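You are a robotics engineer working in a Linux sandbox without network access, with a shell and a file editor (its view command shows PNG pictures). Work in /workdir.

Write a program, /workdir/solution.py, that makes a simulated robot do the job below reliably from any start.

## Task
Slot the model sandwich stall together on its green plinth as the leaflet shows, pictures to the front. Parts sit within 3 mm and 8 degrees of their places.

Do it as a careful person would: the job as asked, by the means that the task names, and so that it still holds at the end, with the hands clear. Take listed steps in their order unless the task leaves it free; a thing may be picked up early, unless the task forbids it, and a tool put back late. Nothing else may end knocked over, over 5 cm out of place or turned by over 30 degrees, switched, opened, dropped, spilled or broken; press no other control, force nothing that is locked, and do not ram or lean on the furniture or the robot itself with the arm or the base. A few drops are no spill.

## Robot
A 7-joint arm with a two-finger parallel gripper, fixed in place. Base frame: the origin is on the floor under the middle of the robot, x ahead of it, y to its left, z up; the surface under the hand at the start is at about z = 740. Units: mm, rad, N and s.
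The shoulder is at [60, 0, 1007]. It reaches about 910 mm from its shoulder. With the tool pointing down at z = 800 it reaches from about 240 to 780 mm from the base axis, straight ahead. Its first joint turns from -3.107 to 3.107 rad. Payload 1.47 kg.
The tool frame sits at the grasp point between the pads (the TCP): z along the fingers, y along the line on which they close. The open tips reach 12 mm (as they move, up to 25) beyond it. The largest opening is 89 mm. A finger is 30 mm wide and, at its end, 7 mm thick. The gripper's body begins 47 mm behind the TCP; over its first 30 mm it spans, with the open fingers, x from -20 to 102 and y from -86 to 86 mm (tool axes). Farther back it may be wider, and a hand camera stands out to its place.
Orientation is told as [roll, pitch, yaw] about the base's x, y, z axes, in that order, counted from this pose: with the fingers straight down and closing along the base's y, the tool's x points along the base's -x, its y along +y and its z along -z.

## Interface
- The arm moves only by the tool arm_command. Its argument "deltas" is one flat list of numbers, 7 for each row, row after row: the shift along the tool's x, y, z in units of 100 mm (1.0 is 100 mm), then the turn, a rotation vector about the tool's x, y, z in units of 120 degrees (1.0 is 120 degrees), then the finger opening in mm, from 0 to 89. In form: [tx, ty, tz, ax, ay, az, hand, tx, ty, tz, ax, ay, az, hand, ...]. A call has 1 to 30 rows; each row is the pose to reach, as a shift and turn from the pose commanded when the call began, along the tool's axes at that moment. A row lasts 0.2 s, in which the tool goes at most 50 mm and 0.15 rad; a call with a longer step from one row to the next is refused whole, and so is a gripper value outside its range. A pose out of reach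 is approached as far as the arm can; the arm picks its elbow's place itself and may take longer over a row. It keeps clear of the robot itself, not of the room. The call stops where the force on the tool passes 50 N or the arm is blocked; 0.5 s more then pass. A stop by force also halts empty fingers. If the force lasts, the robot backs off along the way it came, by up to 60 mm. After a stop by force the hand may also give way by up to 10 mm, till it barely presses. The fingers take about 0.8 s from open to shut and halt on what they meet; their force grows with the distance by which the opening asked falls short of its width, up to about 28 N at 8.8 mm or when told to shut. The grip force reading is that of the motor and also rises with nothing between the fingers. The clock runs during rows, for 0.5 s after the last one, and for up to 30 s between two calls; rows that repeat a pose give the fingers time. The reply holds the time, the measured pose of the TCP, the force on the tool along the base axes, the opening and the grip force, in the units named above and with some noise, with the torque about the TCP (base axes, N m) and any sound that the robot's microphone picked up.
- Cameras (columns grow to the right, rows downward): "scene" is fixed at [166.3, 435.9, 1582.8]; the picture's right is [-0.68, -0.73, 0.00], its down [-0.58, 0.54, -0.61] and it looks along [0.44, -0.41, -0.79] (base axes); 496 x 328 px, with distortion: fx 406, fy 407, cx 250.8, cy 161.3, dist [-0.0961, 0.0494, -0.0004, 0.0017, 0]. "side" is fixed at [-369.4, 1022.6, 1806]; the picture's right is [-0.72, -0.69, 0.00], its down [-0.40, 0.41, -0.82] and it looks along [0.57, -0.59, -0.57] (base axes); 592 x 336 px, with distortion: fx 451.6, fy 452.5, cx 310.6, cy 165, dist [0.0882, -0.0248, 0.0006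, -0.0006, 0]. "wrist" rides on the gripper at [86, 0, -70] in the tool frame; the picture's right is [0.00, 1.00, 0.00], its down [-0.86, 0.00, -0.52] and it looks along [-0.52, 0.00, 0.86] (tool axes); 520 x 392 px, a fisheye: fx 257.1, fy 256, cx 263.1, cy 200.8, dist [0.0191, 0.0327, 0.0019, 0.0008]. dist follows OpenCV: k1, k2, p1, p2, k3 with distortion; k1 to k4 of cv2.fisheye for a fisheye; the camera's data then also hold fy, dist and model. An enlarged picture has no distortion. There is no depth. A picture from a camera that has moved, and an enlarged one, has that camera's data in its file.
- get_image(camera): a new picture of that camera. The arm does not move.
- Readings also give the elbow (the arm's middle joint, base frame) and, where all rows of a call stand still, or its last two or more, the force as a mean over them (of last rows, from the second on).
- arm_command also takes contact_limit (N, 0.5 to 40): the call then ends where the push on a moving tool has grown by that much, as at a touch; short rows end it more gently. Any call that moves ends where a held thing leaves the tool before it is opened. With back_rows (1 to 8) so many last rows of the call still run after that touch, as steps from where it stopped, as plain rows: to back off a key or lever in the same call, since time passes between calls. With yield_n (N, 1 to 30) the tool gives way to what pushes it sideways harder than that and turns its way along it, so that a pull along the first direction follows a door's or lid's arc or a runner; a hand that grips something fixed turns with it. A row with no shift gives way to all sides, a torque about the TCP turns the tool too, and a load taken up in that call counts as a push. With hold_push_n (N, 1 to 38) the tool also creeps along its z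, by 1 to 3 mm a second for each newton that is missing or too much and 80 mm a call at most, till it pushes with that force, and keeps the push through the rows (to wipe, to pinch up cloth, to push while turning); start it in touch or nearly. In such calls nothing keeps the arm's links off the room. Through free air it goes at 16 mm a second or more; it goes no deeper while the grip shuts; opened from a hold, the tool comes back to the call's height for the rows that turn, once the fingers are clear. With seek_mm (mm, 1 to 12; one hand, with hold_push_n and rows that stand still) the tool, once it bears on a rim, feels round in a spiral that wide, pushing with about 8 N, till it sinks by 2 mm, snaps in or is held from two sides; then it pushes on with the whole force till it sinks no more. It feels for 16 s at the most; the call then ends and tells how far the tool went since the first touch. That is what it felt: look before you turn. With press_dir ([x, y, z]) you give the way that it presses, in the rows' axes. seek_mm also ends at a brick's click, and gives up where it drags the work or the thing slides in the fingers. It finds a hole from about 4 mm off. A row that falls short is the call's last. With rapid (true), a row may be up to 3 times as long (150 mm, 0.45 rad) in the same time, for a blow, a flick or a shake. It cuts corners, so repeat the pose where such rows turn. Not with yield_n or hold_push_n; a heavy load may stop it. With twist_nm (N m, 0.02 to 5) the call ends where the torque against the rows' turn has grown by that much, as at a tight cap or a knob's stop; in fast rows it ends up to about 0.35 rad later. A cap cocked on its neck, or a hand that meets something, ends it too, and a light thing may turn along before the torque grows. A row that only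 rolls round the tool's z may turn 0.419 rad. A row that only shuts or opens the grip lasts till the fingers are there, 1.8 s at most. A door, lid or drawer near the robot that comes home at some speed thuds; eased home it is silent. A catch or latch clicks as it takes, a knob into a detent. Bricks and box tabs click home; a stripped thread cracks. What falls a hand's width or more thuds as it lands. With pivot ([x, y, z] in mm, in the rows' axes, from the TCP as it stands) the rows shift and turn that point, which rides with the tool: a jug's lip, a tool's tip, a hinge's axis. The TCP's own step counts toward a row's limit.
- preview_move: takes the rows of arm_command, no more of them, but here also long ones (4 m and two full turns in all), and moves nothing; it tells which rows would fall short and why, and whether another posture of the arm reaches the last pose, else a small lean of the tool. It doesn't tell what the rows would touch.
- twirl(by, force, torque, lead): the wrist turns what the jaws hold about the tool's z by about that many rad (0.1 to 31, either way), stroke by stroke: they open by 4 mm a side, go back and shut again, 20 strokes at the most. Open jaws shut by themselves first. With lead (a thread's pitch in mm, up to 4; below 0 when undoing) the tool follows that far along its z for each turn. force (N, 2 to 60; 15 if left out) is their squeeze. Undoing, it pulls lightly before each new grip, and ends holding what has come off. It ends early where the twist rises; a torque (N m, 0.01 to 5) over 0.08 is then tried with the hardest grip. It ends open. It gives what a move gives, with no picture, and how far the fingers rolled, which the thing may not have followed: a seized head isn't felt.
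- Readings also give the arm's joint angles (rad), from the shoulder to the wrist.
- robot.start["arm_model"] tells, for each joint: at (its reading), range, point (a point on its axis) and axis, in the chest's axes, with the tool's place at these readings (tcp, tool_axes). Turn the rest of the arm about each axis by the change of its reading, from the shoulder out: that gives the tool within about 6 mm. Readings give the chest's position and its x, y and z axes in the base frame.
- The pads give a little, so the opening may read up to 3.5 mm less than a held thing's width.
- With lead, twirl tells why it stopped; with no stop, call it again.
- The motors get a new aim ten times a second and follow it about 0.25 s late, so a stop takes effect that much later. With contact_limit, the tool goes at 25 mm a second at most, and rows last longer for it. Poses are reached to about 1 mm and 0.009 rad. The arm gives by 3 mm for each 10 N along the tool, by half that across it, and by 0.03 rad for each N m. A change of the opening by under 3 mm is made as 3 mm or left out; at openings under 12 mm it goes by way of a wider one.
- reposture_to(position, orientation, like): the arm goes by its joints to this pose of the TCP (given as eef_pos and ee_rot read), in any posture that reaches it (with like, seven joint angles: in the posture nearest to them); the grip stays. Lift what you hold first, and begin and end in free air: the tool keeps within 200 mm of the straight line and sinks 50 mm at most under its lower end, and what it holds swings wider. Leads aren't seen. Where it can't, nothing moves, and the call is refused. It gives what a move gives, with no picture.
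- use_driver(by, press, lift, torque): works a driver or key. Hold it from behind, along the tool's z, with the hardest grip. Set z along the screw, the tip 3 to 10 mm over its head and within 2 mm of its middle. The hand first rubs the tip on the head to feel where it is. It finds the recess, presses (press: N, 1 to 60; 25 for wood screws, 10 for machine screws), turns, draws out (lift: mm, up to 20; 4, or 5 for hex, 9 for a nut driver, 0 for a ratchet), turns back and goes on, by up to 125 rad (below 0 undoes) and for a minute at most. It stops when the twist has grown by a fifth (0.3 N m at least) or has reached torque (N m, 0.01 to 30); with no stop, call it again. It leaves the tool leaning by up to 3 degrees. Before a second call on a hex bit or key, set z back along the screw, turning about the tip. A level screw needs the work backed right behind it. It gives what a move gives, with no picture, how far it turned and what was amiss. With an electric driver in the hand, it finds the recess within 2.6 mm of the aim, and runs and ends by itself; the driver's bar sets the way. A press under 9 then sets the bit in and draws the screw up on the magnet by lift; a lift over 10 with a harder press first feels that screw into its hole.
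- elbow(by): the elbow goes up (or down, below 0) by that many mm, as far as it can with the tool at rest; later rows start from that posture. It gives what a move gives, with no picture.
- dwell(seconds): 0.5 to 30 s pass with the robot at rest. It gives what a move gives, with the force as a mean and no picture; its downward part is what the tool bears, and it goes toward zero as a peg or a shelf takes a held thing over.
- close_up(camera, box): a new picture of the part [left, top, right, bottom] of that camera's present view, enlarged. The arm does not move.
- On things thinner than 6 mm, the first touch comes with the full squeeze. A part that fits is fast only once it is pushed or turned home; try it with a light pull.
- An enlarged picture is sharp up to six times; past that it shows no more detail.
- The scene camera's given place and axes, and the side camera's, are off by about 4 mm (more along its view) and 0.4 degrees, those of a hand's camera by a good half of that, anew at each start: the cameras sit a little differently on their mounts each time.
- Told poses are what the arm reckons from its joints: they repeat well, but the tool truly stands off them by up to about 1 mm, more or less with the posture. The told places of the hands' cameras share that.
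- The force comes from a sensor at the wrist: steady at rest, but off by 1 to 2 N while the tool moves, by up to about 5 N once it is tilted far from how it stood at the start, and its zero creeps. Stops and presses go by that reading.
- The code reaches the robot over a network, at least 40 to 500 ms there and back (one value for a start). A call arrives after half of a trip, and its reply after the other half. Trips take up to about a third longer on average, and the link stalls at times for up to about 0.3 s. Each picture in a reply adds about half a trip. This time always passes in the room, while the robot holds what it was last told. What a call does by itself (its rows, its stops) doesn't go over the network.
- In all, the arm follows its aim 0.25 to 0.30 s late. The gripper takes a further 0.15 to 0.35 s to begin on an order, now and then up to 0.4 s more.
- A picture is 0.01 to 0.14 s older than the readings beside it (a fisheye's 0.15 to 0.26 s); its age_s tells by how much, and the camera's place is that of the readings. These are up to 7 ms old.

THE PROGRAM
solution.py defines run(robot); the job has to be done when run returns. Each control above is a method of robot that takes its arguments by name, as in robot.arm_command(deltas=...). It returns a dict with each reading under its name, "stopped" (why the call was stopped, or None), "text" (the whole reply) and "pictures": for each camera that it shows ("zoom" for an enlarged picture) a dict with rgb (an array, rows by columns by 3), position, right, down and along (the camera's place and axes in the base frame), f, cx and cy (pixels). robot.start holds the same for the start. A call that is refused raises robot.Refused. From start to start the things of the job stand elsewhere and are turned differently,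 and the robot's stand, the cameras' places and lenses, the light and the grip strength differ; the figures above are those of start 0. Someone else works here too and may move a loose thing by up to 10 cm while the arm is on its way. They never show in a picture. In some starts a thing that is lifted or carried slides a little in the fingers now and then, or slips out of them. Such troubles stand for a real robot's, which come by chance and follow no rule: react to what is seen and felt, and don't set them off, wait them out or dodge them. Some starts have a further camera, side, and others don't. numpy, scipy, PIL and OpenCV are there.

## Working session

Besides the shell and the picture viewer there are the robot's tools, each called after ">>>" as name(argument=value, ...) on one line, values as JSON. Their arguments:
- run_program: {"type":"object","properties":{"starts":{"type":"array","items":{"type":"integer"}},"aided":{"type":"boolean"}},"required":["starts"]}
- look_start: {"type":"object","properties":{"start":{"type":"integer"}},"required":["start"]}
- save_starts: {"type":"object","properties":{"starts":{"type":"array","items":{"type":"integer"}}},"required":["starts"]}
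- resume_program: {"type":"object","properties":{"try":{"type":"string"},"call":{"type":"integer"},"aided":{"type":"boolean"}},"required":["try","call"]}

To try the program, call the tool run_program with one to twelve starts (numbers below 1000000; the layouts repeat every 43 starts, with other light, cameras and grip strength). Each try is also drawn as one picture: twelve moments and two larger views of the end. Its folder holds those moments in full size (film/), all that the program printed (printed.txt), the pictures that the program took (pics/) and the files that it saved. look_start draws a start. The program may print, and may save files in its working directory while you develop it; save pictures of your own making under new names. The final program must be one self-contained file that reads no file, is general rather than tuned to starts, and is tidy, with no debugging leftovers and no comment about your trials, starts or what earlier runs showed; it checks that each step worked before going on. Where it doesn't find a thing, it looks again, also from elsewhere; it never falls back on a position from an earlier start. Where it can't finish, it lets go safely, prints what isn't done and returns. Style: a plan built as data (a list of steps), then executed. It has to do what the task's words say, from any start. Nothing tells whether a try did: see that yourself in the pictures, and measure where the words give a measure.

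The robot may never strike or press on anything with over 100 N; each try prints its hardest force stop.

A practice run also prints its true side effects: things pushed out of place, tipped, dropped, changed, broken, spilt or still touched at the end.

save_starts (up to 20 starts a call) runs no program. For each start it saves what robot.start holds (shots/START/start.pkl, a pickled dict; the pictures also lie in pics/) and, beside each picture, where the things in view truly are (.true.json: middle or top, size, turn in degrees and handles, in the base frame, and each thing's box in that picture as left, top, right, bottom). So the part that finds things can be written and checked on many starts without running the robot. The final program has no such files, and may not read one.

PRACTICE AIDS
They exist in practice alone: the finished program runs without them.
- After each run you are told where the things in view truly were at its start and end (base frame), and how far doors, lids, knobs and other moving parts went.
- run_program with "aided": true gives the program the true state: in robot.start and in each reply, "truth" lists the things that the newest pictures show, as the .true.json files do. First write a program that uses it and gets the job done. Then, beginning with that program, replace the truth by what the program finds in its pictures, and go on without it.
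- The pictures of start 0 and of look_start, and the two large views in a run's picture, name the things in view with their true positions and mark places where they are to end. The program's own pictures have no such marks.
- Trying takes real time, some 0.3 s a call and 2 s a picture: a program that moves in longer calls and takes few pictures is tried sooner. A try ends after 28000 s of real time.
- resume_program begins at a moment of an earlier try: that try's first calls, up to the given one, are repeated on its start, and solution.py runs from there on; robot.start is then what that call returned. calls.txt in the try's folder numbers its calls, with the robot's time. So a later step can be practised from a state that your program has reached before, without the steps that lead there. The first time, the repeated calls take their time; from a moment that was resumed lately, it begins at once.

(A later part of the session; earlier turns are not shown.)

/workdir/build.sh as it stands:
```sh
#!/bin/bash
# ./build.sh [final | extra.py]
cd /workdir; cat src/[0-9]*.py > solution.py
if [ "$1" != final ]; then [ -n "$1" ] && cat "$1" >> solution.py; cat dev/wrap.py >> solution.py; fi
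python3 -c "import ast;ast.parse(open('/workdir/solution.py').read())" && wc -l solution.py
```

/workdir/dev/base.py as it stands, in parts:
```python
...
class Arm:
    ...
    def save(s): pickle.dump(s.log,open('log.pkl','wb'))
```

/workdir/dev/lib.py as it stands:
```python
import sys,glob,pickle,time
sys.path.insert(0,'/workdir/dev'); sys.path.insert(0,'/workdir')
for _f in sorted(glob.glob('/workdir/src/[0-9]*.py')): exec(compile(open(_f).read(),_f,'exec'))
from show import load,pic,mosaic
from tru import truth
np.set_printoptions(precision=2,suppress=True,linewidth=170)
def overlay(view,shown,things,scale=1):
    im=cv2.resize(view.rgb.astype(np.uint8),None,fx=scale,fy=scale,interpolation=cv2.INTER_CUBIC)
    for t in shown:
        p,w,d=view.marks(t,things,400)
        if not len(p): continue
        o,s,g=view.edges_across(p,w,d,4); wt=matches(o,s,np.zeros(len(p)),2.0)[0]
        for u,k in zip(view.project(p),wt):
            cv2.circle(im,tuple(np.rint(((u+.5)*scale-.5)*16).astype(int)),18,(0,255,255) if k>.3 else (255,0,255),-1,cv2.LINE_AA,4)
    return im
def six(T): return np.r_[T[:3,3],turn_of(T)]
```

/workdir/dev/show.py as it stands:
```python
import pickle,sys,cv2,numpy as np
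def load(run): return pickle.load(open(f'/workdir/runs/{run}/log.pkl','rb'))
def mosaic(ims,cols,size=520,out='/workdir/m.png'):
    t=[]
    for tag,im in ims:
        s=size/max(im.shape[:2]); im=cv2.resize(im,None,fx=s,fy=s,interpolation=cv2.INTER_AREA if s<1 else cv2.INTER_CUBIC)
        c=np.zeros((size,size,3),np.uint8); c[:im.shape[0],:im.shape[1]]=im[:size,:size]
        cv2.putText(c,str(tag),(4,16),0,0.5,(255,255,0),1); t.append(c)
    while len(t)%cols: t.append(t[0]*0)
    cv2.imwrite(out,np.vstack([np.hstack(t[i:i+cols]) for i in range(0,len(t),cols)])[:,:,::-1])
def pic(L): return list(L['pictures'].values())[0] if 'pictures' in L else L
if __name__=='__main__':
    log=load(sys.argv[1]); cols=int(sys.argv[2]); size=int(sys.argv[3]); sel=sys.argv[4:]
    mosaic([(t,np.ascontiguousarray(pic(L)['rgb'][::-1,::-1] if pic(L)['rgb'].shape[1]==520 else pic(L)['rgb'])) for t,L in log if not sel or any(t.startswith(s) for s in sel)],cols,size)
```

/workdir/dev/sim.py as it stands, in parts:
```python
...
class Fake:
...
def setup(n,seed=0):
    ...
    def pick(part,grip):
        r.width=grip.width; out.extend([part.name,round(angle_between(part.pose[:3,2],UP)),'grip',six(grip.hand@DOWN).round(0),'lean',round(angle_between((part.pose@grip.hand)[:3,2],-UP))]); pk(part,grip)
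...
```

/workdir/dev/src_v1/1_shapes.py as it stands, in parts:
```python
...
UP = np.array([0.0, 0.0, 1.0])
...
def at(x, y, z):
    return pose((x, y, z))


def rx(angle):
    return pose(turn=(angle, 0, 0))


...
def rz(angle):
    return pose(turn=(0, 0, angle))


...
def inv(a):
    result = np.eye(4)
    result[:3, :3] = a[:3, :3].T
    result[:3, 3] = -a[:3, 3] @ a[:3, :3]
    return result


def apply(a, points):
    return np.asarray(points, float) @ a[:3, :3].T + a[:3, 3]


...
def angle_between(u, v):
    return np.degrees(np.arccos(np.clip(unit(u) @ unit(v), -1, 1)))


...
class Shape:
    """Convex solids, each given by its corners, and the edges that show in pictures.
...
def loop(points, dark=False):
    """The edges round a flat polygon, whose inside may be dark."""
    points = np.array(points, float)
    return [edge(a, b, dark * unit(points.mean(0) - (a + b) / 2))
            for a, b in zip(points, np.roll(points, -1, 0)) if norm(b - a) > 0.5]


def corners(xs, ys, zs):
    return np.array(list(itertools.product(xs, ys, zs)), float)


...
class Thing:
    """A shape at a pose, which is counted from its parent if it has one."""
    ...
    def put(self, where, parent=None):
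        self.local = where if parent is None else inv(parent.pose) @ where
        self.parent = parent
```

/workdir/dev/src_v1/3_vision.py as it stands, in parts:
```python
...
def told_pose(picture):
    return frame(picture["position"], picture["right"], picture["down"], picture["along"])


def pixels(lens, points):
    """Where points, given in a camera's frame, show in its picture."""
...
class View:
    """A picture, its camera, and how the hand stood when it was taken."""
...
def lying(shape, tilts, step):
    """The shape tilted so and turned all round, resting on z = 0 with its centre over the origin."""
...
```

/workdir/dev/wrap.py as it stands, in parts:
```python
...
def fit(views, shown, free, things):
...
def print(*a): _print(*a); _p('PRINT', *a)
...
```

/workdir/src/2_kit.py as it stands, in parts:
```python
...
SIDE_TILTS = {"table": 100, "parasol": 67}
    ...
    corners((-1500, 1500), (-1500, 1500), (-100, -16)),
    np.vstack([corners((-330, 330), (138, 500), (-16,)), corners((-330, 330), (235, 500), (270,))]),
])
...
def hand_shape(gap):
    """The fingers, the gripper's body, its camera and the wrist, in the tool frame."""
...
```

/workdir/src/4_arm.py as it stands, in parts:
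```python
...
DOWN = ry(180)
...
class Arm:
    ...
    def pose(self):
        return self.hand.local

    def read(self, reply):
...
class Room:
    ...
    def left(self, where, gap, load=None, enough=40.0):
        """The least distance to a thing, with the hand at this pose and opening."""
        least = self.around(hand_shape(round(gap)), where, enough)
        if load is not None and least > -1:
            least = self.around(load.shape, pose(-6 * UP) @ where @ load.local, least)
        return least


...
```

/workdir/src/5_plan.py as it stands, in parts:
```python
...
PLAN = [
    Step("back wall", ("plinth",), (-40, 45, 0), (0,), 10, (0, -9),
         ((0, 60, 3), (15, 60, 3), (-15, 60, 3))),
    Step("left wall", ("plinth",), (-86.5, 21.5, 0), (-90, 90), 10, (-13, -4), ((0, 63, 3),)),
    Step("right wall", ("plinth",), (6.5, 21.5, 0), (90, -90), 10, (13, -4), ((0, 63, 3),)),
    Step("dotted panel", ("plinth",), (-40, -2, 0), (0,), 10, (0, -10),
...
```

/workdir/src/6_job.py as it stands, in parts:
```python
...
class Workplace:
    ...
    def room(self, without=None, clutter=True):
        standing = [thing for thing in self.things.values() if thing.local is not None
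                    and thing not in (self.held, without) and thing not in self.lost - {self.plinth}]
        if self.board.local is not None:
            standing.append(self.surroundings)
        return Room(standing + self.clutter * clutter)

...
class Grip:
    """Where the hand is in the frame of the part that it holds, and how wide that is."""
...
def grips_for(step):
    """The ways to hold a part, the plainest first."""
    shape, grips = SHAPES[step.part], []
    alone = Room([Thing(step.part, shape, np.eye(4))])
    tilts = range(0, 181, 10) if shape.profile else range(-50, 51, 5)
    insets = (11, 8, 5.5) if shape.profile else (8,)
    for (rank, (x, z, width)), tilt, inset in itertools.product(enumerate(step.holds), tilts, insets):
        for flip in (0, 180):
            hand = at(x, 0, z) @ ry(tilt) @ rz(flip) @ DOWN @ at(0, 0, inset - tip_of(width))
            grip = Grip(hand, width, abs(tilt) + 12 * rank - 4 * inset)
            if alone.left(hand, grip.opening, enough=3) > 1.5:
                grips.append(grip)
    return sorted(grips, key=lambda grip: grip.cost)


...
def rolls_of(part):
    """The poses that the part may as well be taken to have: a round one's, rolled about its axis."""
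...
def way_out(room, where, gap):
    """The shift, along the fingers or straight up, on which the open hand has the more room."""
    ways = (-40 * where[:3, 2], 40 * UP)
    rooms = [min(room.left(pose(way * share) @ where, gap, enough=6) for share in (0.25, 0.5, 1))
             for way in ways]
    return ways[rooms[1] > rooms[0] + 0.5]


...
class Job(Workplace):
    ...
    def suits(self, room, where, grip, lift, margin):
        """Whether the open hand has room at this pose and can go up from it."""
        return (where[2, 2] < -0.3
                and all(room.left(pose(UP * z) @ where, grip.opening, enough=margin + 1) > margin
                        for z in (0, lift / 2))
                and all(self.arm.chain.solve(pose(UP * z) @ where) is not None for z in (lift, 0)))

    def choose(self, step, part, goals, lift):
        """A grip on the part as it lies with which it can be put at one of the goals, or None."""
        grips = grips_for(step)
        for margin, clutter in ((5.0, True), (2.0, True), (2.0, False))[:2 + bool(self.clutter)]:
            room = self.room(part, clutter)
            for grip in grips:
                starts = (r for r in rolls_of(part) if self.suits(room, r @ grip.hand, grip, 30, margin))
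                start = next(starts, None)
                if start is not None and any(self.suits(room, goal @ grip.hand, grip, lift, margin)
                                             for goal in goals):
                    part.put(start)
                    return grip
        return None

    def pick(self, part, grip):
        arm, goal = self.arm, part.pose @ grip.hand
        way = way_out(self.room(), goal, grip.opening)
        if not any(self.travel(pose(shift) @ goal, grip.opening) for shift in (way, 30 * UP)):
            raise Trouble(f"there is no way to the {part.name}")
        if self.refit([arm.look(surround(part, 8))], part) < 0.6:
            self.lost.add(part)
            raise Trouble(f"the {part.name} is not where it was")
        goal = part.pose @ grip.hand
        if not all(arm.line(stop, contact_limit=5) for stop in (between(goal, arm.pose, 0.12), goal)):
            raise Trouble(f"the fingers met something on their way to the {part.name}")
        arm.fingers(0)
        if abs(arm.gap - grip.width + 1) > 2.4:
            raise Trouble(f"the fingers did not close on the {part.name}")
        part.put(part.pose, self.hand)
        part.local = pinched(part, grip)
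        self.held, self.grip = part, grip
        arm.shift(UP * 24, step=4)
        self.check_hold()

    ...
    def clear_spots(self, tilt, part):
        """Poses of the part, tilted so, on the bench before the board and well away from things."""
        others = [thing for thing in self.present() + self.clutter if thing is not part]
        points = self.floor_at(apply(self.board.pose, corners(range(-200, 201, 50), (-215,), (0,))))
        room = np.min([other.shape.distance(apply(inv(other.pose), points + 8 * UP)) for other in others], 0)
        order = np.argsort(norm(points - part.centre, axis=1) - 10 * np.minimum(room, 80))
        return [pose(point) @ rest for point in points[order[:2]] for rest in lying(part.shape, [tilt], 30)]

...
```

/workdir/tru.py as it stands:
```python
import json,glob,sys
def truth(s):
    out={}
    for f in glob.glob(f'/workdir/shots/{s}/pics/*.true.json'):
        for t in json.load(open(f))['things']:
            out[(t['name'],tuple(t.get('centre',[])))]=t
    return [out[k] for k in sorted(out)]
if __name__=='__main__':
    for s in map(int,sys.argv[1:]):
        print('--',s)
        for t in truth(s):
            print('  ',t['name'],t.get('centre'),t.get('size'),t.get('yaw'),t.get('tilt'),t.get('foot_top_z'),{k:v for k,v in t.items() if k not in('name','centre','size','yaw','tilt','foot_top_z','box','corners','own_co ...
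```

```bash
cd /workdir && sed -i 's/    return ways\[rooms\[1\] > rooms\[0\] + 0.5\]/    return ways[1] if rooms[1] > rooms[0] + 0.5 else ways[0]/' src/6_job.py && cd dev && time python3 sim.py -v 2 && time python3 sim.py -l 21 8 26 0 29
```

```text
== start 2 [595.  65.]
back wall 0 grip [-0.  0. 77.  0. -0.  0.] lean 0 place lean 0 room 40.0 rows 113 cpu 0.4
left wall 0 grip [-0.  0. 80.  0. -0.  0.] lean 0 place lean 0 room 6.5 rows 88 cpu 1.2
right wall 0 grip [-0.  0. 80.  0. -0.  0.] lean 0 place lean 0 room 6.5 rows 98 cpu 1.5
dotted panel 0 grip [-0.  0. 45.  0. -0.  0.] lean 0 place lean 0 room 5.0 rows 93 cpu 2.5
counter 0 grip [-0.  0. 22.  0. -0.  0.] lean 0 place lean 0 room 6.0 rows 75 cpu 1.0
roof 0 grip [-0.  0. 30.  0. -0.  0.] lean 0 place lean 0 room 8.0 rows 69 cpu 0.6
sign 0 grip [-0.  0. 37.  0. -0.  0.] lean 0 place lean 0 room 12.0 rows 65 cpu 0.6
dark tree 0 grip [-0.  0. 61.  0. -0.  0.] lean 0 place lean 0 room 5.2 rows 64 cpu 0.5
pale tree 0 grip [20.  0. 67.  0. -0.  0.] lean 0 place lean 0 room 3.5 rows 95 cpu 2.4
table 0 grip [-0.  0. 37.  0. -0.  0.] lean 0 place lean 0 room 6.7 rows 135 cpu 1.6
parasol 1 grip [-0.  0. 69.  0. -0.  0.] lean 1 place lean 0 room 7.6 rows 112 cpu 1.0
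chalkboard 0 grip [-4.  0. 56.  0. -0.  0.] lean 0 place lean 0 room 2.7 rows 72 cpu 1.7
== start 21 [595. 215.]
table 0 grip [-0.  0. 37.  0. -0.  0.] lean 0 place lean 0 room 6.7 rows 82 cpu 1.3
parasol 51 grip [  4.  -0.  68.  31.   0. 177.] lean 31 place lean 20 room 7.6 rows 96 cpu 1.3
== start 8 [595. 115.]
TROUBLE there is no way to hold the table
== start 26 [595. 115.]
table 76 grip [12.  0. 38.  0. 40.  0.] lean 36 place lean 40 room 8.6 rows 124 cpu 1.0
parasol 51 grip [-0.  0. 72.  0. -0.  0.] lean 51 place lean 0 room 7.7 rows 106 cpu 1.2
== start 0 [595. 115.]
table 0 grip [-0.  0. 37.  0. -0.  0.] lean 0 place lean 0 room 8.3 rows 169 cpu 1.4
TROUBLE there is no way to hold the parasol
== start 29 [645. 215.]
TROUBLE there is no way to hold the table
real	0m15.417s
user	0m15.106s
sys	0m0.491s

real	0m33.360s
user	0m30.159s
sys	0m3.364s
```

```bash
cd /workdir/dev && cat > d1.py <<'E'
from sim import *
for n,name in ((8,'table'),(0,'parasol')):
    r,j=setup(n); step=[s for s in PLAN if s.part==name][0]; part=j.things[name]
    grips=grips_for(step); room=j.room(part); spots=j.clear_spots(SIDE_TILTS[name],part)
    print(name,part.centre,[s[:3,3].round() for s in spots[::12]])
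    for g in grips:
        z=g.hand[:3,2]; tilt=round(np.degrees(np.arctan2(-z[0],-z[2])))
        if tilt<80 and tilt>=0: continue
        a=max([(room.left(r_@g.hand,g.opening) if (r_@g.hand)[2,2]<-0.3 else -99) for r_ in rolls_of(part)])
        b=max([(room.left(s@g.hand,g.opening) if (s@g.hand)[2,2]<-0.3 else -99) for s in spots])
        print(tilt,g.width,six(g.hand@DOWN).round(),round(a,1),round(b,1))
E
python3 d1.py
```

```text
table [ 528. -233.  758.] [array([380., -77., 761.]), array([380., -27., 761.])]
80 34 [14.  0. 25.  0. 80.  0.] -99 -99
80 34 [ 14.  -0.  25. 116.   0. 138.] -99 -99
90 34 [14.  0. 23.  0. 90.  0.] -99 -99
90 34 [ 14.  -0.  23. 127.   0. 127.] -99 -99
80 34 [16.  0. 26.  0. 80.  0.] -99 -99
80 34 [ 16.  -0.  26. 116.   0. 138.] -99 -99
100 34 [ 14.   0.  21.   0. 100.   0.] -99 -99
100 34 [ 14.  -0.  21. 138.   0. 116.] -99 -99
80 34 [19.  0. 26.  0. 80.  0.] -99 -99
80 34 [ 19.  -0.  26. 116.   0. 138.] -99 -99
90 34 [17.  0. 23.  0. 90.  0.] -99 -99
90 34 [ 17.  -0.  23. 127.   0. 127.] -99 -99
90 22 [14.  0.  2.  0. 90.  0.] -99 -99
90 22 [ 14.  -0.   1. 127.   0. 127.] -99 -99
110 34 [ 13.   0.  18.   0. 110.   0.] -4.6 -99
110 34 [ 13.  -0.  18. 147.   0. 103.] -2.7 -99
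90 34 [19.  0. 23.  0. 90.  0.] -99 -99
90 34 [ 19.  -0.  23. 127.   0. 127.] -99 -99
100 34 [ 16.   0.  20.   0. 100.   0.] -99 -99
100 34 [ 16.  -0.  20. 138.   0. 116.] -99 -99
90 22 [17.  0.  2.  0. 90.  0.] -99 -99
90 22 [ 17.  -0.   1. 127.   0. 127.] -99 -99
120 34 [ 12.   0.  16.   0. 120.   0.] -2.2 -99
120 34 [ 12.  -0.  16. 156.   0.  90.] -1.3 -99
100 34 [ 19.   0.  20.   0. 100.   0.] -99 -99
100 34 [ 19.  -0.  20. 138.   0. 116.] -99 -99
110 34 [ 16.   0.  17.   0. 110.   0.] -4.6 -99
110 34 [ 16.  -0.  17. 147.   0. 103.] -2.5 -99
90 22 [20.  0.  2.  0. 90.  0.] -99 -99
90 22 [ 20.  -0.   1. 127.   0. 127.] -99 -99
130 34 [ 11.   0.  14.   0. 130.   0.] -2.4 -99
130 34 [ 11.  -0.  14. 163.   0.  76.] -2.6 -99
110 34 [ 18.   0.  16.   0. 110.   0.] -4.4 -99
110 34 [ 18.  -0.  16. 147.   0. 103.] -2.3 -99
120 34 [ 15.   0.  15.   0. 120.   0.] -3.0 -99
120 34 [ 15.  -0.  15. 156.   0.  90.] -1.6 -99
100 22 [ 19.   0.  -2.   0. 100.   0.] -99 -99
100 22 [ 19.  -0.  -2. 138.   0. 116.] -99 -99
140 34 [  9.   0.  12.   0. 140.   0.] -1.0 -99
140 34 [  9.  -0.  12. 169.   0.  62.] -1.0 -99
120 34 [ 17.   0.  13.   0. 120.   0.] -2.9 -99
120 34 [ 17.  -0.  13. 156.   0.  90.] -1.9 -99
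130 34 [ 13.   0.  12.   0. 130.   0.] -2.7 -99
130 34 [ 13.  -0.  12. 163.   0.  76.] -1.7 -99
110 22 [ 18.   0.  -5.   0. 110.   0.] -3.7 -99
110 22 [ 18.  -0.  -5. 147.   0. 103.] 5.3 -99
150 34 [  7.   0.  11.   0. 150.   0.] -1.1 -99
150 34 [  7.  -0.  11. 174.   0.  47.] -1.1 -99
130 34 [ 15.   0.  11.   0. 130.   0.] -6.4 -99
130 34 [ 15.  -0.  11. 163.   0.  76.] -2.2 -99
140 34 [ 11.   0.  10.   0. 140.   0.] -1.9 -99
140 34 [ 11.  -0.  10. 169.   0.  62.] -1.9 -99
120 22 [ 17.   0.  -8.   0. 120.   0.] -3.7 -99
120 22 [ 17.  -0.  -8. 156.   0.  90.] 9.8 -99
130 22 [ 13.   0.  -9.   0. 130.   0.] 3.3 -99
130 22 [ 13.  -0.  -9. 163.   0.  76.] 9.3 -99
160 34 [  5.   0.  10.   0. 160.   0.] -1.4 -99
160 34 [  5.  -0.  10. 177.   0.  31.] -1.4 -99
140 34 [ 12.   0.   8.   0. 140.   0.] -1.1 -99
140 34 [ 12.  -0.   8. 169.   0.  62.] -1.1 -99
150 34 [  8.   0.   8.   0. 150.   0.] -1.5 -99
150 34 [  8.  -0.   8. 174.   0.  47.] -1.5 -99
150 22 [  7.   0. -11.   0. 150.   0.] 8.8 -99
150 22 [  7.  -0. -11. 174.   0.  47.] 8.8 -99
130 22 [ 15.   0. -11.   0. 130.   0.] 4.9 -99
130 22 [ 15.  -0. -11. 163.   0.  76.] 10.9 -99
140 22 [ 11.   0. -12.   0. 140.   0.] 10.2 -99
140 22 [ 11.  -0. -12. 169.   0.  62.] 10.2 -99
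170 34 [  2.   0.   9.   0. 170.   0.] -1.9 -99
170 34 [  2.  -0.   9. 179.   0.  16.] -1.9 -99
150 34 [ 10.   0.   6.   0. 150.   0.] -1.1 -99
150 34 [ 10.  -0.   6. 174.   0.  47.] -1.1 -99
160 34 [  6.   0.   7.   0. 160.   0.] -1.0 -99
160 34 [  6.  -0.   7. 177.   0.  31.] -1.0 -99
160 22 [  5.   0. -12.   0. 160.   0.] 10.1 -99
160 22 [  5.  -0. -12. 177.   0.  31.] 10.1 -99
140 22 [ 13.   0. -13.   0. 140.   0.] 12.2 -99
140 22 [ 13.  -0. -13. 169.   0.  62.] 12.2 -99
150 22 [  8.   0. -13.   0. 150.   0.] 11.4 -99
150 22 [  8.  -0. -13. 174.   0.  47.] 11.4 -99
180 34 [  0.   0.   9.   0. 180.   0.] -1.6 -99
-180 34 [  0.  -0.   9. 180.   0.  -0.] -1.6 -99
160 34 [  7.   0.   5.   0. 160.   0.] -1.0 -99
160 34 [  7.  -0.   5. 177.   0.  31.] -1.0 -99
170 34 [  3.   0.   7.   0. 170.   0.] -1.2 -99
170 34 [  3.  -0.   7. 179.   0.  16.] -1.2 -99
170 22 [  2.   0. -12.   0. 170.   0.] 11.9 -99
170 22 [  2.  -0. -12. 179.   0.  16.] 11.9 -99
150 22 [ 10.   0. -15.   0. 150.   0.] 13.6 -99
150 22 [ 10.  -0. -15. 174.   0.  47.] 13.6 -99
160 22 [  6.   0. -14.   0. 160.   0.] 13.0 -99
160 22 [  6.  -0. -14. 177.   0.  31.] 13.0 -99
170 34 [  3.   0.   4.   0. 170.   0.] -1.1 -99
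170 34 [  3.  -0.   4. 179.   0.  16.] -1.1 -99
180 34 [  0.   0.   6.   0. 180.   0.] -1.0 -99
-180 34 [  0.  -0.   6. 180.   0.  -0.] -1.0 -99
180 22 [  0.   0. -12.   0. 180.   0.] 14.1 -99
-180 22 [  0.  -0. -12. 180.   0.  -0.] 14.1 -99
160 22 [  7.   0. -17.   0. 160.   0.] 15.3 -99
160 22 [  7.  -0. -17. 177.   0.  31.] 15.3 -99
170 22 [  3.   0. -15.   0. 170.   0.] 14.9 -99
170 22 [  3.  -0. -15. 179.   0.  16.] 14.9 -99
180 34 [  0.   0.   4.   0. 180.   0.] -1.0 -99
-180 34 [  0.  -0.   4. 180.   0.  -0.] -1.0 -99
170 22 [  3.   0. -18.   0. 170.   0.] 17.3 -99
170 22 [  3.  -0. -18. 179.   0.  16.] 17.3 -99
180 22 [  0.   0. -16.   0. 180.   0.] 17.1 -99
-180 22 [  0.  -0. -16. 180.   0.  -0.] 17.1 -99
180 22 [  0.   0. -18.   0. 180.   0.] 19.6 -99
-180 22 [  0.  -0. -18. 180.   0.  -0.] 19.6 -99
parasol [ 376. -252.  772.] [array([380., -50., 741.]), array([380.,   0., 741.])]
80 46 [12.  0. 58.  0. 80.  0.] -6.3 -99
80 46 [ 12.  -0.  58. 116.   0. 138.] 0.8 -99
90 46 [13.  0. 56.  0. 90.  0.] -7.4 -99
90 46 [ 13.  -0.  56. 127.   0. 127.] 1.2 -99
80 46 [15.  0. 59.  0. 80.  0.] -7.8 -99
80 46 [ 15.  -0.  59. 116.   0. 138.] 2.2 -99
100 46 [ 12.   0.  54.   0. 100.   0.] 2.0 -99
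100 46 [ 12.  -0.  54. 138.   0. 116.] 2.0 -99
80 46 [18.  0. 59.  0. 80.  0.] -7.3 -99
80 46 [ 18.  -0.  59. 116.   0. 138.] 3.3 -99
90 46 [16.  0. 56.  0. 90.  0.] -7.0 -99
90 46 [ 16.  -0.  56. 127.   0. 127.] 3.0 -99
110 46 [ 12.   0.  52.   0. 110.   0.] 2.8 -99
110 46 [ 12.  -0.  52. 147.   0. 103.] 2.8 -99
90 46 [18.  0. 56.  0. 90.  0.] -5.8 -99
90 46 [ 18.  -0.  56. 127.   0. 127.] 4.4 -99
100 46 [ 15.   0.  53.   0. 100.   0.] 4.1 -99
100 46 [ 15.  -0.  53. 138.   0. 116.] 4.1 -99
120 46 [ 11.   0.  50.   0. 120.   0.] 4.1 -99
120 46 [ 11.  -0.  50. 156.   0.  90.] 4.1 -99
100 46 [ 18.   0.  53.   0. 100.   0.] 5.9 -99
100 46 [ 18.  -0.  53. 138.   0. 116.] 5.9 -99
110 46 [ 15.   0.  51.   0. 110.   0.] 5.3 -99
110 46 [ 15.  -0.  51. 147.   0. 103.] 5.3 -99
130 46 [ 10.   0.  48.   0. 130.   0.] 5.8 -99
130 46 [ 10.  -0.  48. 163.   0.  76.] 5.8 -99
110 46 [ 17.   0.  50.   0. 110.   0.] 7.4 -99
110 46 [ 17.  -0.  50. 147.   0. 103.] 7.4 -99
120 46 [ 14.   0.  48.   0. 120.   0.] 6.9 -99
120 46 [ 14.  -0.  48. 156.   0.  90.] 6.9 -99
140 46 [  8.   0.  46.   0. 140.   0.] 7.9 -99
140 46 [  8.  -0.  46. 169.   0.  62.] 7.9 -99
120 46 [ 16.   0.  47.   0. 120.   0.] 9.2 -99
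120 46 [ 16.  -0.  47. 156.   0.  90.] 9.2 -99
130 46 [ 12.   0.  46.   0. 130.   0.] 8.8 -99
130 46 [ 12.  -0.  46. 163.   0.  76.] 8.8 -99
150 46 [  6.   0.  45.   0. 150.   0.] 7.5 -99
150 46 [  6.  -0.  45. 174.   0.  47.] 7.5 -99
130 46 [ 14.   0.  44.   0. 130.   0.] 11.2 -99
130 46 [ 14.  -0.  44. 163.   0.  76.] 11.2 -99
140 46 [ 10.   0.  44.   0. 140.   0.] 10.9 -99
140 46 [ 10.  -0.  44. 169.   0.  62.] 10.9 -99
160 46 [  4.   0.  44.   0. 160.   0.] 5.5 -99
160 46 [  4.  -0.  44. 177.   0.  31.] 5.5 -99
140 46 [ 12.   0.  42.   0. 140.   0.] 13.4 -99
140 46 [ 12.  -0.  42. 169.   0.  62.] 13.4 -99
150 46 [  8.   0.  42.   0. 150.   0.] 10.5 -99
150 46 [  8.  -0.  42. 174.   0.  47.] 10.5 -99
170 46 [  2.   0.  44.   0. 170.   0.] 3.8 -99
170 46 [  2.  -0.  44. 179.   0.  16.] 3.8 -99
150 46 [  9.   0.  40.   0. 150.   0.] 13.0 -99
150 46 [  9.  -0.  40. 174.   0.  47.] 13.0 -99
160 46 [  5.   0.  41.   0. 160.   0.] 8.4 -99
160 46 [  5.  -0.  41. 177.   0.  31.] 8.4 -99
180 46 [  0.   0.  43.   0. 180.   0.] 2.6 -99
-180 46 [  0.  -0.  43. 180.   0.  -0.] 2.6 -99
160 46 [  6.   0.  39.   0. 160.   0.] 10.8 -99
160 46 [  6.  -0.  39. 177.   0.  31.] 10.8 -99
170 46 [  3.   0.  41.   0. 170.   0.] 6.5 -99
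170 46 [  3.  -0.  41. 179.   0.  16.] 6.5 -99
170 46 [  3.   0.  38.   0. 170.   0.] 8.8 -99
170 46 [  3.  -0.  38. 179.   0.  16.] 8.8 -99
180 46 [  0.   0.  40.   0. 180.   0.] 5.1 -99
-180 46 [  0.  -0.  40. 180.   0.  -0.] 5.1 -99
180 46 [  0.   0.  38.   0. 180.   0.] 7.1 -99
-180 46 [  0.  -0.  38. 180.   0.  -0.] 7.1 -99
```

```bash
cd /workdir && python3 - <<'E'
s=open('src/6_job.py').read()
s=s.replace("""        return [pose(point) @ rest for point in points[order[:2]] for rest in lying(part.shape, [tilt], 30)]""","""        return [pose(point) @ rest @ rz(90)
                for point in points[order[:2]] for rest in lying(part.shape, [tilt], 30)]""")
open('src/6_job.py','w').write(s)
E
cd dev; time python3 sim.py -l 8 0 29 24 36 7 9 3 30
```

```text
== start 8 [595. 115.]
table 180 grip [ 17.  -0.  -8. 156.   0.  90.] lean 60 place lean 20 room 1.4 table 76 grip [12.  0. 38.  0. 40.  0.] lean 36 place lean 40 room 8.6 rows 214 cpu 9.3
parasol 144 grip [ 18.   0.  53.   0. 100.   0.] lean 44 place lean 33 room 2.4 parasol 67 grip [-0.  0. 69.  0. -0.  0.] lean 67 place lean 0 room 7.6 rows 263 cpu 5.0
== start 0 [595. 115.]
table 0 grip [-0.  0. 37.  0. -0.  0.] lean 0 place lean 0 room 8.3 rows 169 cpu 1.4
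parasol 144 grip [ 18.   0.  53.   0. 100.   0.] lean 44 place lean 33 room 2.4 parasol 67 grip [-0.  0. 69.  0. -0.  0.] lean 67 place lean 0 room 7.6 rows 276 cpu 3.6
== start 29 [645. 215.]
table 180 grip [ 18.  -0.  -5. 147.   0. 103.] lean 70 place lean 10 room 3.4 table 76 grip [12.  0. 38.  0. 40.  0.] lean 36 place lean 40 room 8.6 rows 231 cpu 7.0
parasol 1 grip [-0.  0. 69.  0. -0.  0.] lean 1 place lean 0 room 7.6 rows 101 cpu 1.0
== start 24 [595. 215.]
table 180 grip [ 18.  -0.  -5. 147.   0. 103.] lean 70 place lean 10 room 3.4 table 76 grip [12.  0. 38.  0. 40.  0.] lean 36 place lean 40 room 8.6 rows 212 cpu 7.2
TROUBLE there is no way to hold the parasol
== start 36 [645.  15.]
table 180 grip [ 18.  -0.  -5. 147.   0. 103.] lean 70 place lean 10 room 3.4 table 76 grip [12.  0. 38.  0. 40.  0.] lean 36 place lean 40 room 8.6 rows 204 cpu 5.7
parasol 51 grip [ 2.  0. 68.  0. 10.  0.] lean 61 place lean 10 room 8.0 rows 136 cpu 2.2
== start 7 [595. 115.]
table 180 grip [ 18.  -0.  -5. 147.   0. 103.] lean 70 place lean 10 room 3.4 table 76 grip [12.  0. 38.  0. 40.  0.] lean 36 place lean 40 room 8.6 rows 227 cpu 7.3
parasol 144 grip [ 18.   0.  53.   0. 100.   0.] lean 44 place lean 33 room 2.4 parasol 67 grip [-0.  0. 69.  0. -0.  0.] lean 67 place lean 0 room 7.6 rows 255 cpu 3.9
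== start 9 [645.  65.]
table 180 grip [ 18.  -0.  -5. 147.   0. 103.] lean 70 place lean 10 room 3.4 table 76 grip [12.  0. 38.  0. 40.  0.] lean 36 place lean 40 room 8.6 rows 222 cpu 9.2
parasol 51 grip [-0.  0. 72.  0. -0.  0.] lean 51 place lean 0 room 7.7 rows 122 cpu 1.8
== start 3 [645. 165.]
table 0 grip [-0.  0. 37.  0. -0.  0.] lean 0 place lean 0 room 8.3 rows 118 cpu 1.6
parasol 51 grip [-0.  0. 69.  0. -0.  0.] lean 51 place lean 0 room 7.6 rows 134 cpu 1.5
== start 30 [645. 165.]
table 180 grip [ 18.  -0.  -5. 147.   0. 103.] lean 70 place lean 10 room 3.4 table 76 grip [12.  0. 38.  0. 40.  0.] lean 36 place lean 40 room 8.6 rows 252 cpu 7.4
parasol 144 grip [ 18.   0.  53.   0. 100.   0.] lean 44 place lean 33 room 2.4 parasol 67 grip [-0.  0. 69.  0. -0.  0.] lean 67 place lean 0 room 7.6 rows 239 cpu 5.0
real	1m37.720s
user	1m31.178s
sys	0m6.653s
```

```bash
cd /workdir && python3 - <<'E'
s=open('src/6_job.py').read()
s=s.replace("""            grip = Grip(hand, width, abs(tilt) + 12 * rank - 4 * inset)
            if alone.left(hand, grip.opening, enough=3) > 1.5:
                grips.append(grip)
    return sorted(grips, key=lambda grip: grip.cost)
""","""            overhead = 0.5 * tilt if shape.profile and not flip else 0
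            grip = Grip(hand, width, 12 * rank - 3 * inset + overhead)
            if alone.left(hand, grip.opening, enough=3) > 1.5:
                grips.append(grip)
    return grips


def lean_of(grip, poses):
    \"\"\"How far the hand leans at the least, holding the part so at one of the poses.\"\"\"
    return min(angle_between((where @ grip.hand)[:3, 2], -UP) for where in poses)
""")
s=s.replace('''    """The ways to hold a part, the plainest first."""''','''    """The ways to hold a part. It costs extra if the camera would look down on a round one."""''')
s=s.replace("""        grips = grips_for(step)
        for margin, clutter""","""        rolls = rolls_of(part)
        grips = sorted(grips_for(step), key=lambda grip: round(
            grip.cost + 0.7 * np.hypot(lean_of(grip, rolls), lean_of(grip, goals))))
        for margin, clutter""")
s=s.replace("starts = (r for r in rolls_of(part) if","starts = (r for r in rolls if")
open('src/6_job.py','w').write(s)
E
cd dev; time python3 sim.py -l 8 0 29 24 36 21 26; python3 ../tru.py 24 | grep -E "paras|table|chalk|side"
```

```text
== start 8 [595. 115.]
table 180 grip [ 11.  -0. -12. 169.   0.  62.] lean 40 place lean 40 room -3.7 table 76 grip [ 13.  -0.  34.  76.   0. 163.] lean 26 place lean 50 room 8.0 rows 278 cpu 9.9
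parasol 144 grip [ 18.   0.  53.   0. 100.   0.] lean 44 place lean 33 room 2.4 parasol 67 grip [  6.  -0.  67.  47.   0. 174.] lean 37 place lean 30 room 6.4 rows 299 cpu 5.9
== start 0 [595. 115.]
table 0 grip [-0.  0. 37.  0. -0.  0.] lean 0 place lean 0 room 8.3 rows 169 cpu 1.5
parasol 144 grip [ 15.  -0.  51. 147.   0. 103.] lean 34 place lean 43 room -0.9 parasol 67 grip [  6.  -0.  67.  47.   0. 174.] lean 37 place lean 30 room 6.4 rows 240 cpu 3.1
== start 29 [645. 215.]
table 180 grip [ 11.  -0. -12. 169.   0.  62.] lean 40 place lean 40 room -3.7 table 76 grip [ 13.  -0.  34.  76.   0. 163.] lean 26 place lean 50 room 8.0 rows 223 cpu 7.8
parasol 1 grip [-0.  0. 69.  0. -0.  0.] lean 1 place lean 0 room 7.6 rows 126 cpu 1.6
== start 24 [595. 215.]
table 180 grip [ 11.  -0. -12. 169.   0.  62.] lean 40 place lean 40 room -3.7 table 76 grip [ 13.  -0.  34.  76.   0. 163.] lean 26 place lean 50 room 8.0 rows 221 cpu 8.5
TROUBLE there is no way to hold the parasol
== start 36 [645.  15.]
table 180 grip [ 11.  -0. -12. 169.   0.  62.] lean 40 place lean 40 room -3.7 table 76 grip [ 13.  -0.  34.  76.   0. 163.] lean 26 place lean 50 room 8.0 rows 286 cpu 7.1
parasol 51 grip [  4.  -0.  68.  31.   0. 177.] lean 31 place lean 20 room 7.6 rows 117 cpu 1.9
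== start 21 [595. 215.]
table 0 grip [-0.  0. 37.  0. -0.  0.] lean 0 place lean 0 room 6.7 rows 82 cpu 1.4
parasol 51 grip [  4.  -0.  68.  31.   0. 177.] lean 31 place lean 20 room 7.6 rows 96 cpu 1.2
== start 26 [595. 115.]
table 76 grip [ 15.  -0.  31.  90.   0. 156.] lean 16 place lean 60 room 5.0 rows 90 cpu 1.1
parasol 51 grip [  4.  -0.  68.  31.   0. 177.] lean 31 place lean 20 room 7.6 rows 122 cpu 2.1
   model chalkboard [515.0, 70.0, 771.0] [28.0, 3.0, 50.0] -90.0 0 [746.0, 796.0] {}
   model parasol [720.0, -46.0, 765.0] [46.0, 46.0, 77.0] 111.0 51 [720.0, 809.0] {}
   model table [424.0, -143.0, 758.0] [34.0, 34.0, 37.0] -37.0 180 [740.0, 777.0] {}
   stall side wall [600.0, 455.0, 791.0] [42.0, 3.0, 90.0] -90.0 0 [746.0, 836.0] {}
   stall side wall [685.0, -25.0, 791.0] [42.0, 3.0, 90.0] -90.0 0 [746.0, 836.0] {}
real	1m8.365s
user	1m3.933s
sys	0m4.586s
```

```bash
cd /workdir && ls shots/24/pics shots/36/pics && python3 - <<'E'
from PIL import Image
ims=[Image.open(f'/workdir/shots/{n}/pics/000_scene.png').resize((992,656),Image.LANCZOS) for n in (24,36)]
m=Image.new('RGB',(992,1312))
for i,im in enumerate(ims): m.paste(im,(0,656*i))
m.save('/workdir/m.png')
E
```

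```text
shots/24/pics:
000_scene.json
000_scene.png
000_scene.true.json
000_side.json
000_side.png
000_side.true.json
000_wrist.json
000_wrist.png
000_wrist.true.json

shots/36/pics:
000_scene.json
000_scene.png
000_scene.true.json
000_side.json
000_side.png
000_side.true.json
000_wrist.json
000_wrist.png
000_wrist.true.json
```

View /workdir/m.png

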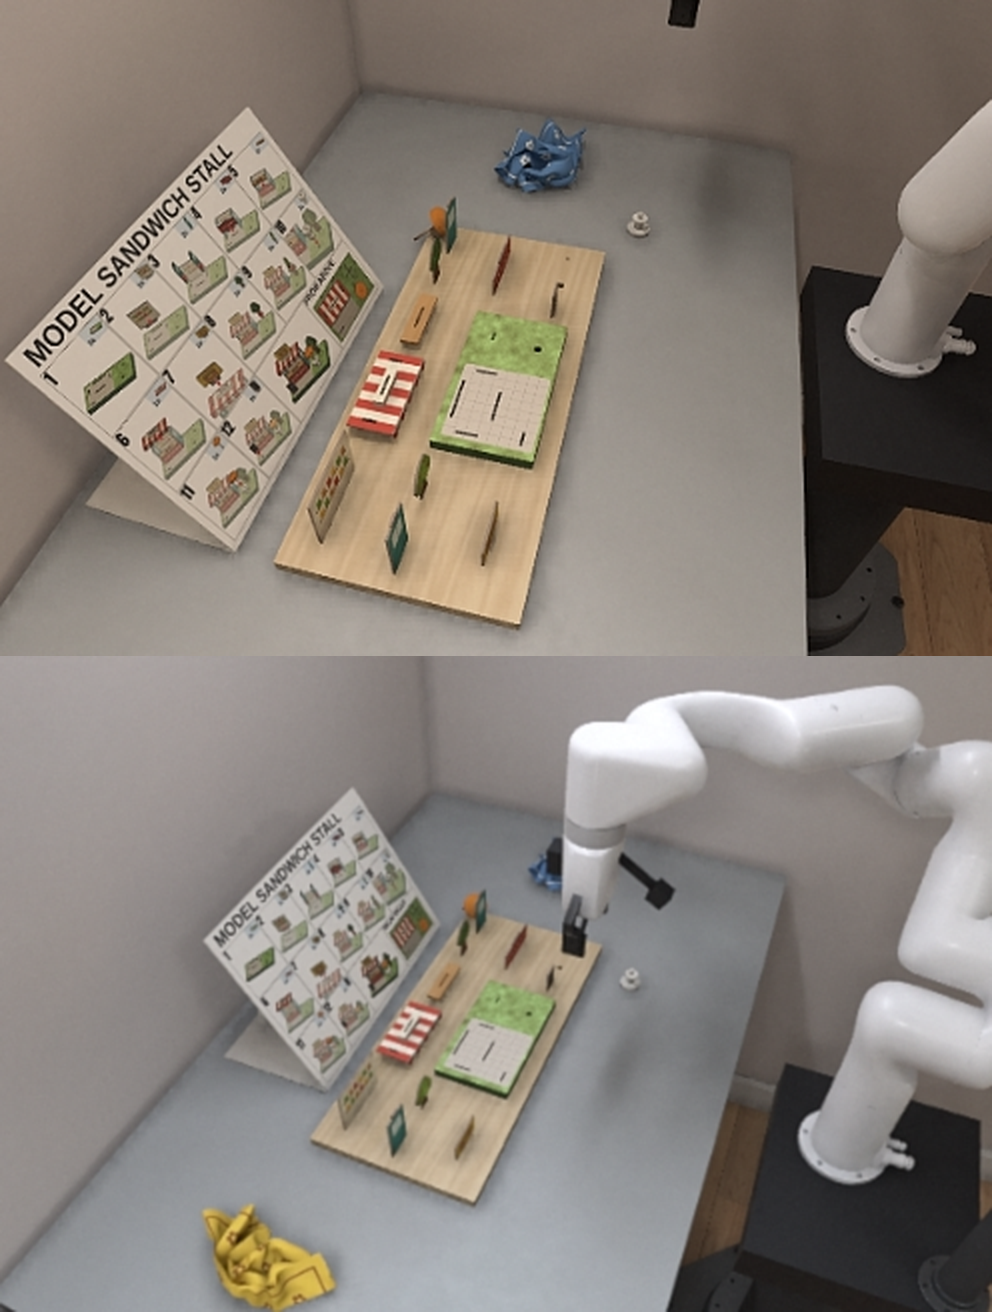

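```bash
cd /workdir/dev && cat > d2.py <<'E'
from lib import *
from scipy.optimize import least_squares
for n,px in ((24,[(235,550),(383,287),(6,357),(248,108),(87,503)]),(36,[(327,1090-656),(439,925-656),(204,940-656),(353,788-656),(226,1056-656)])):
    st=pickle.load(open(f'/workdir/shots/{n}/start.pkl','rb')); L=st['pictures']['scene']; C=told_pose(L)
    c={t['name']:t for t in truth(n)}['model chalkboard']['centre']; B=at(c[0]+80,c[1]+145,756)@rz(-90)
    px=np.array(px)/2-0.25
    def P(p):
        x0,x1,y0,y1,z1,y2=p; return np.array([(x0,y0,-16),(x1,y0,-16),(x0,y1,z1),(x1,y1,z1),(x0,y2,-16)])
    r=least_squares(lambda p:(pixels(L,apply(inv(C)@B,P(p)))-px).ravel(),[-200,200,150,250,250,300]); print(n,r.x,r.fun)
E
python3 d2.py
```

```text
24 [-264.09  163.24  189.03  332.76  255.35  385.19] [ 2.99 -0.53 -3.27 -2.27  2.51  1.43 -3.42 -2.49 -0.7   2.62]
36 [-187.69  227.83  162.39  313.09  245.21  347.79] [-1.41  0.08  1.27  1.12 -0.8  -0.56  0.95  0.76  0.41 -1.09]
```

```bash
cd /workdir/dev && cat > d3.py <<'E'
from lib import *
pts=np.array([(-210,0,0),(210,0,0),(210,0,300),(-210,0,300)],float)
sh=Shape([np.vstack([pts,pts+(0,2,0)])],loop(pts)); ims=[]
for n in range(43):
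    st=pickle.load(open(f'/workdir/shots/{n}/start.pkl','rb')); 
    c={t['name']:t for t in truth(n)}['model chalkboard']['centre']; B=at(c[0]+80,c[1]+145,756)@rz(-90)
    hand=Thing('hand',hand_shape(89),at(0,0,3000)); views=[View(st['pictures'][k],Thing(k,None,told_pose(st['pictures'][k])),hand) for k in ('scene','side') if k in st['pictures']]
    best=[]
    for x in (-50,0,50):
      for y in (160,190):
        base=Thing('b',Shape([corners((-1,1),(-1,1),(-1,1))]),B@at(x,y,-16)); t=Thing('l',sh,rx(-29),base)
        q=fit(views,[t],{base:(20,12,0,0,0,3),t:(0,1,1,1,0,0)},[t]); best.append((q,apply(inv(B)@t.pose,pts)))
    q,P=max(best,key=lambda b:b[0]); print(n,B[:2,3],round(q,2),P.round().astype(int).tolist())
E
python3 d3.py
```

```text
0 [595. 115.] 0.63 [[-111, 143, -14], [309, 145, -14], [308, 295, 245], [-112, 293, 245]]
1 [595. 115.] 0.82 [[-238, 181, -15], [182, 162, -15], [189, 312, 246], [-231, 330, 246]]
2 [595.  65.] 0.98 [[-218, 188, -17], [201, 170, -17], [207, 313, 247], [-212, 331, 247]]
3 [645. 165.] 0.9 [[-200, 181, -14], [219, 162, -14], [226, 313, 246], [-194, 331, 246]]
4 [595.  15.] 0.98 [[-168, 184, -15], [252, 188, -15], [250, 335, 246], [-170, 332, 246]]
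5 [645. 115.] 0.95 [[-204, 167, -15], [216, 170, -15], [215, 320, 245], [-205, 317, 245]]
6 [645. 115.] 0.93 [[-233, 158, -17], [187, 154, -17], [188, 296, 248], [-232, 300, 248]]
7 [595. 115.] 0.92 [[-194, 153, -17], [226, 151, -17], [227, 294, 247], [-193, 296, 247]]
8 [595. 115.] 0.93 [[-143, 187, -17], [277, 166, -17], [284, 308, 248], [-135, 329, 248]]
9 [645.  65.] 0.94 [[-130, 162, -16], [289, 190, -16], [279, 335, 246], [-140, 308, 246]]
10 [645.  65.] 0.94 [[-183, 169, -17], [237, 176, -17], [234, 321, 246], [-186, 313, 246]]
11 [645.  15.] 0.9 [[-176, 159, -17], [244, 181, -17], [236, 322, 248], [-183, 300, 248]]
12 [645. 115.] 0.97 [[-190, 153, -16], [230, 151, -16], [231, 296, 246], [-189, 299, 246]]
13 [595. 115.] 0.96 [[-196, 175, -18], [224, 162, -18], [229, 301, 248], [-191, 314, 248]]
14 [595. 115.] 0.92 [[-194, 159, -15], [226, 168, -15], [223, 314, 247], [-197, 305, 247]]
15 [595. 115.] 0.97 [[-222, 187, -15], [198, 181, -15], [200, 328, 246], [-220, 335, 246]]
16 [595.  15.] 0.77 [[-170, 159, -16], [250, 147, -16], [254, 293, 246], [-166, 306, 246]]
17 [645. 115.] 0.95 [[-210, 188, -16], [210, 178, -16], [213, 326, 245], [-207, 335, 245]]
18 [595. 165.] 0.93 [[-212, 169, -14], [208, 159, -14], [212, 309, 245], [-208, 320, 245]]
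19 [645.  65.] 0.96 [[-235, 185, -14], [185, 160, -14], [193, 309, 246], [-226, 334, 246]]
20 [645. 115.] 0.9 [[-279, 158, -15], [140, 178, -15], [133, 326, 247], [-287, 305, 247]]
21 [595. 215.] 0.95 [[-206, 179, -15], [214, 167, -15], [218, 315, 246], [-202, 327, 246]]
22 [645. 115.] 0.97 [[-164, 155, -15], [255, 183, -15], [245, 330, 246], [-174, 302, 246]]
23 [595.  65.] 1.0 [[-195, 165, -14], [225, 183, -14], [219, 329, 247], [-201, 311, 247]]
24 [595. 215.] 0.88 [[-269, 194, -17], [150, 179, -17], [156, 323, 247], [-264, 338, 247]]
25 [595. 165.] 0.91 [[-239, 182, -18], [180, 170, -18], [185, 309, 247], [-235, 322, 247]]
26 [595. 115.] 0.96 [[-192, 160, -16], [227, 180, -16], [221, 321, 248], [-199, 301, 248]]
27 [595. 115.] 0.99 [[-142, 163, -14], [278, 171, -14], [275, 320, 246], [-145, 312, 246]]
28 [595. 165.] 0.97 [[-157, 150, -15], [263, 151, -15], [263, 301, 245], [-157, 300, 245]]
29 [645. 215.] 0.94 [[-207, 162, -14], [213, 161, -14], [213, 312, 245], [-207, 313, 245]]
30 [645. 165.] 0.92 [[-212, 183, -14], [208, 170, -14], [212, 320, 246], [-207, 334, 246]]
31 [645. 115.] 0.94 [[-130, 148, -15], [289, 181, -15], [277, 329, 246], [-141, 297, 246]]
32 [595. 115.] 0.91 [[-238, 177, -16], [182, 182, -16], [181, 327, 246], [-239, 323, 246]]
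33 [595. 115.] 0.88 [[-172, 158, -16], [248, 163, -16], [247, 312, 245], [-173, 307, 245]]
34 [645. 115.] 0.92 [[-213, 162, -17], [207, 169, -17], [205, 307, 249], [-215, 300, 249]]
35 [645. 165.] 1.0 [[-229, 178, -14], [191, 167, -14], [195, 318, 245], [-225, 329, 245]]
36 [645.  15.] 1.0 [[-187, 158, -14], [233, 167, -14], [229, 320, 245], [-190, 311, 245]]
37 [645.  65.] 0.87 [[-261, 150, -17], [159, 149, -17], [159, 295, 246], [-261, 296, 246]]
38 [595. 165.] 0.92 [[-202, 159, -17], [216, 194, -17], [204, 338, 246], [-215, 302, 246]]
39 [595. 115.] 0.89 [[-259, 166, -19], [160, 178, -19], [156, 316, 248], [-263, 304, 248]]
40 [595. 115.] 0.98 [[-258, 169, -14], [162, 145, -14], [170, 295, 245], [-249, 319, 245]]
41 [645. 165.] 0.94 [[-183, 184, -18], [237, 185, -18], [237, 324, 248], [-183, 324, 248]]
42 [645.  15.] 0.92 [[-284, 181, -17], [136, 156, -17], [144, 297, 248], [-275, 323, 248]]
```

```bash
cd /workdir && python3 - <<'E'
s=open('src/2_kit.py').read()
s=s.replace("np.vstack([corners((-330, 330), (138, 500), (-16,)), corners((-330, 330), (235, 500), (270,))]),","np.vstack([corners((-320, 320), (143, 500), (-16,)), corners((-320, 320), (295, 500), (262,))]),")
open('src/2_kit.py','w').write(s)
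s=open('src/6_job.py').read()
a=s.index("        rolls = rolls_of(part)\n"); b=s.index("    def pick(self")
s=s[:a]+'''        rolls, wide, bare = rolls_of(part), self.room(part), self.room(part, clutter=False)
        options = []
        for grip in grips_for(step):
            cost = round(grip.cost + 0.7 * np.hypot(lean_of(grip, rolls), lean_of(grip, goals)))
            options += [(cost, grip, wide, 5.0), (cost + 15, grip, wide, 2.0)]
            options += [(cost + 200, grip, bare, 2.0)] * bool(self.clutter)
        for _, grip, room, margin in sorted(options, key=lambda option: option[0]):
            start = next((r for r in rolls if self.suits(room, r @ grip.hand, grip, 30, margin)), None)
            if start is not None and any(self.suits(room, goal @ grip.hand, grip, lift, margin)
                                         for goal in goals):
                part.put(start)
                return grip
        return None

'''+s[b:]
open('src/6_job.py','w').write(s)
E
cd dev; time python3 sim.py -l 8 24 36 26; python3 sim.py -v 29 | cut -c1-150
```

```text
== start 8 [595. 115.]
table 180 grip [ 11.  -0. -12. 169.   0.  62.] lean 40 place lean 40 room -3.7 table 76 grip [ 13.  -0.  34.  76.   0. 163.] lean 26 place lean 50 room 8.0 rows 278 cpu 9.4
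parasol 144 grip [ 18.   0.  53.   0. 100.   0.] lean 44 place lean 33 room 2.4 parasol 67 grip [  6.  -0.  67.  47.   0. 174.] lean 37 place lean 30 room 6.4 rows 299 cpu 6.0
== start 24 [595. 215.]
table 180 grip [ 11.  -0. -12. 169.   0.  62.] lean 40 place lean 40 room -3.7 table 76 grip [ 13.  -0.  34.  76.   0. 163.] lean 26 place lean 50 room 8.0 rows 221 cpu 8.0
parasol 51 grip [  4.  -0.  68.  31.   0. 177.] lean 31 place lean 20 room 7.6 rows 112 cpu 1.1
== start 36 [645.  15.]
table 180 grip [ 11.  -0. -12. 169.   0.  62.] lean 40 place lean 40 room -3.7 table 76 grip [ 13.  -0.  34.  76.   0. 163.] lean 26 place lean 50 room 8.0 rows 286 cpu 6.7
parasol 51 grip [  4.  -0.  68.  31.   0. 177.] lean 31 place lean 20 room 7.6 rows 111 cpu 1.7
== start 26 [595. 115.]
table 76 grip [ 15.  -0.  31.  90.   0. 156.] lean 16 place lean 60 room 5.0 rows 90 cpu 1.1
parasol 51 grip [  4.  -0.  68.  31.   0. 177.] lean 31 place lean 20 room 7.6 rows 122 cpu 1.9
== start 29 [645. 215.]
back wall 0 grip [12.  0. 72.  0. 45.  0.] lean 45 place lean 45 room 37.2 rows 119 cpu 2.7
left wall 0 grip [ 4.  0. 79.  0. 15.  0.] lean 15 place lean 15 room 5.2 rows 93 cpu 2.5
right wall 0 grip [-0.  0. 80.  0. -0.  0.] lean 0 place lean 0 room 6.5 rows 114 cpu 1.9
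dotted panel 0 grip [-0.  0. 45.  0. -0.  0.] lean 0 place lean 0 room 5.0 rows 91 cpu 2.6
counter 0 grip [-0.  0. 22.  0. -0.  0.] lean 0 place lean 0 room 6.0 rows 76 cpu 1.0
roof 0 grip [ 1.  0. 31.  0.  5.  0.] lean 5 place lean 5 room 8.0 rows 76 cpu 1.3
sign 0 grip [-0.  0. 37.  0. -0.  0.] lean 0 place lean 0 room 12.0 rows 65 cpu 0.9
dark tree 0 grip [-0.  0. 61.  0. -0.  0.] lean 0 place lean 0 room 5.2 rows 66 cpu 0.7
pale tree 0 grip [20.  0. 67.  0. -0.  0.] lean 0 place lean 0 room 3.5 rows 94 cpu 1.6
table 180 grip [ 11.  -0. -12. 169.   0.  62.] lean 40 place lean 40 room -3.7 table 76 grip [ 13.  -0.  34.  76.   0. 163.] lean 26 place lean 50 roo
parasol 1 grip [-0.  0. 69.  0. -0.  0.] lean 1 place lean 0 room 7.6 rows 126 cpu 1.6
chalkboard 0 grip [-4.  0. 56.  0. -0.  0.] lean 0 place lean 0 room 2.7 rows 71 cpu 1.7
real	0m43.650s
user	0m41.055s
sys	0m2.766s
```

```bash
cd /workdir && ./build.sh
```

```text
1539 solution.py
```

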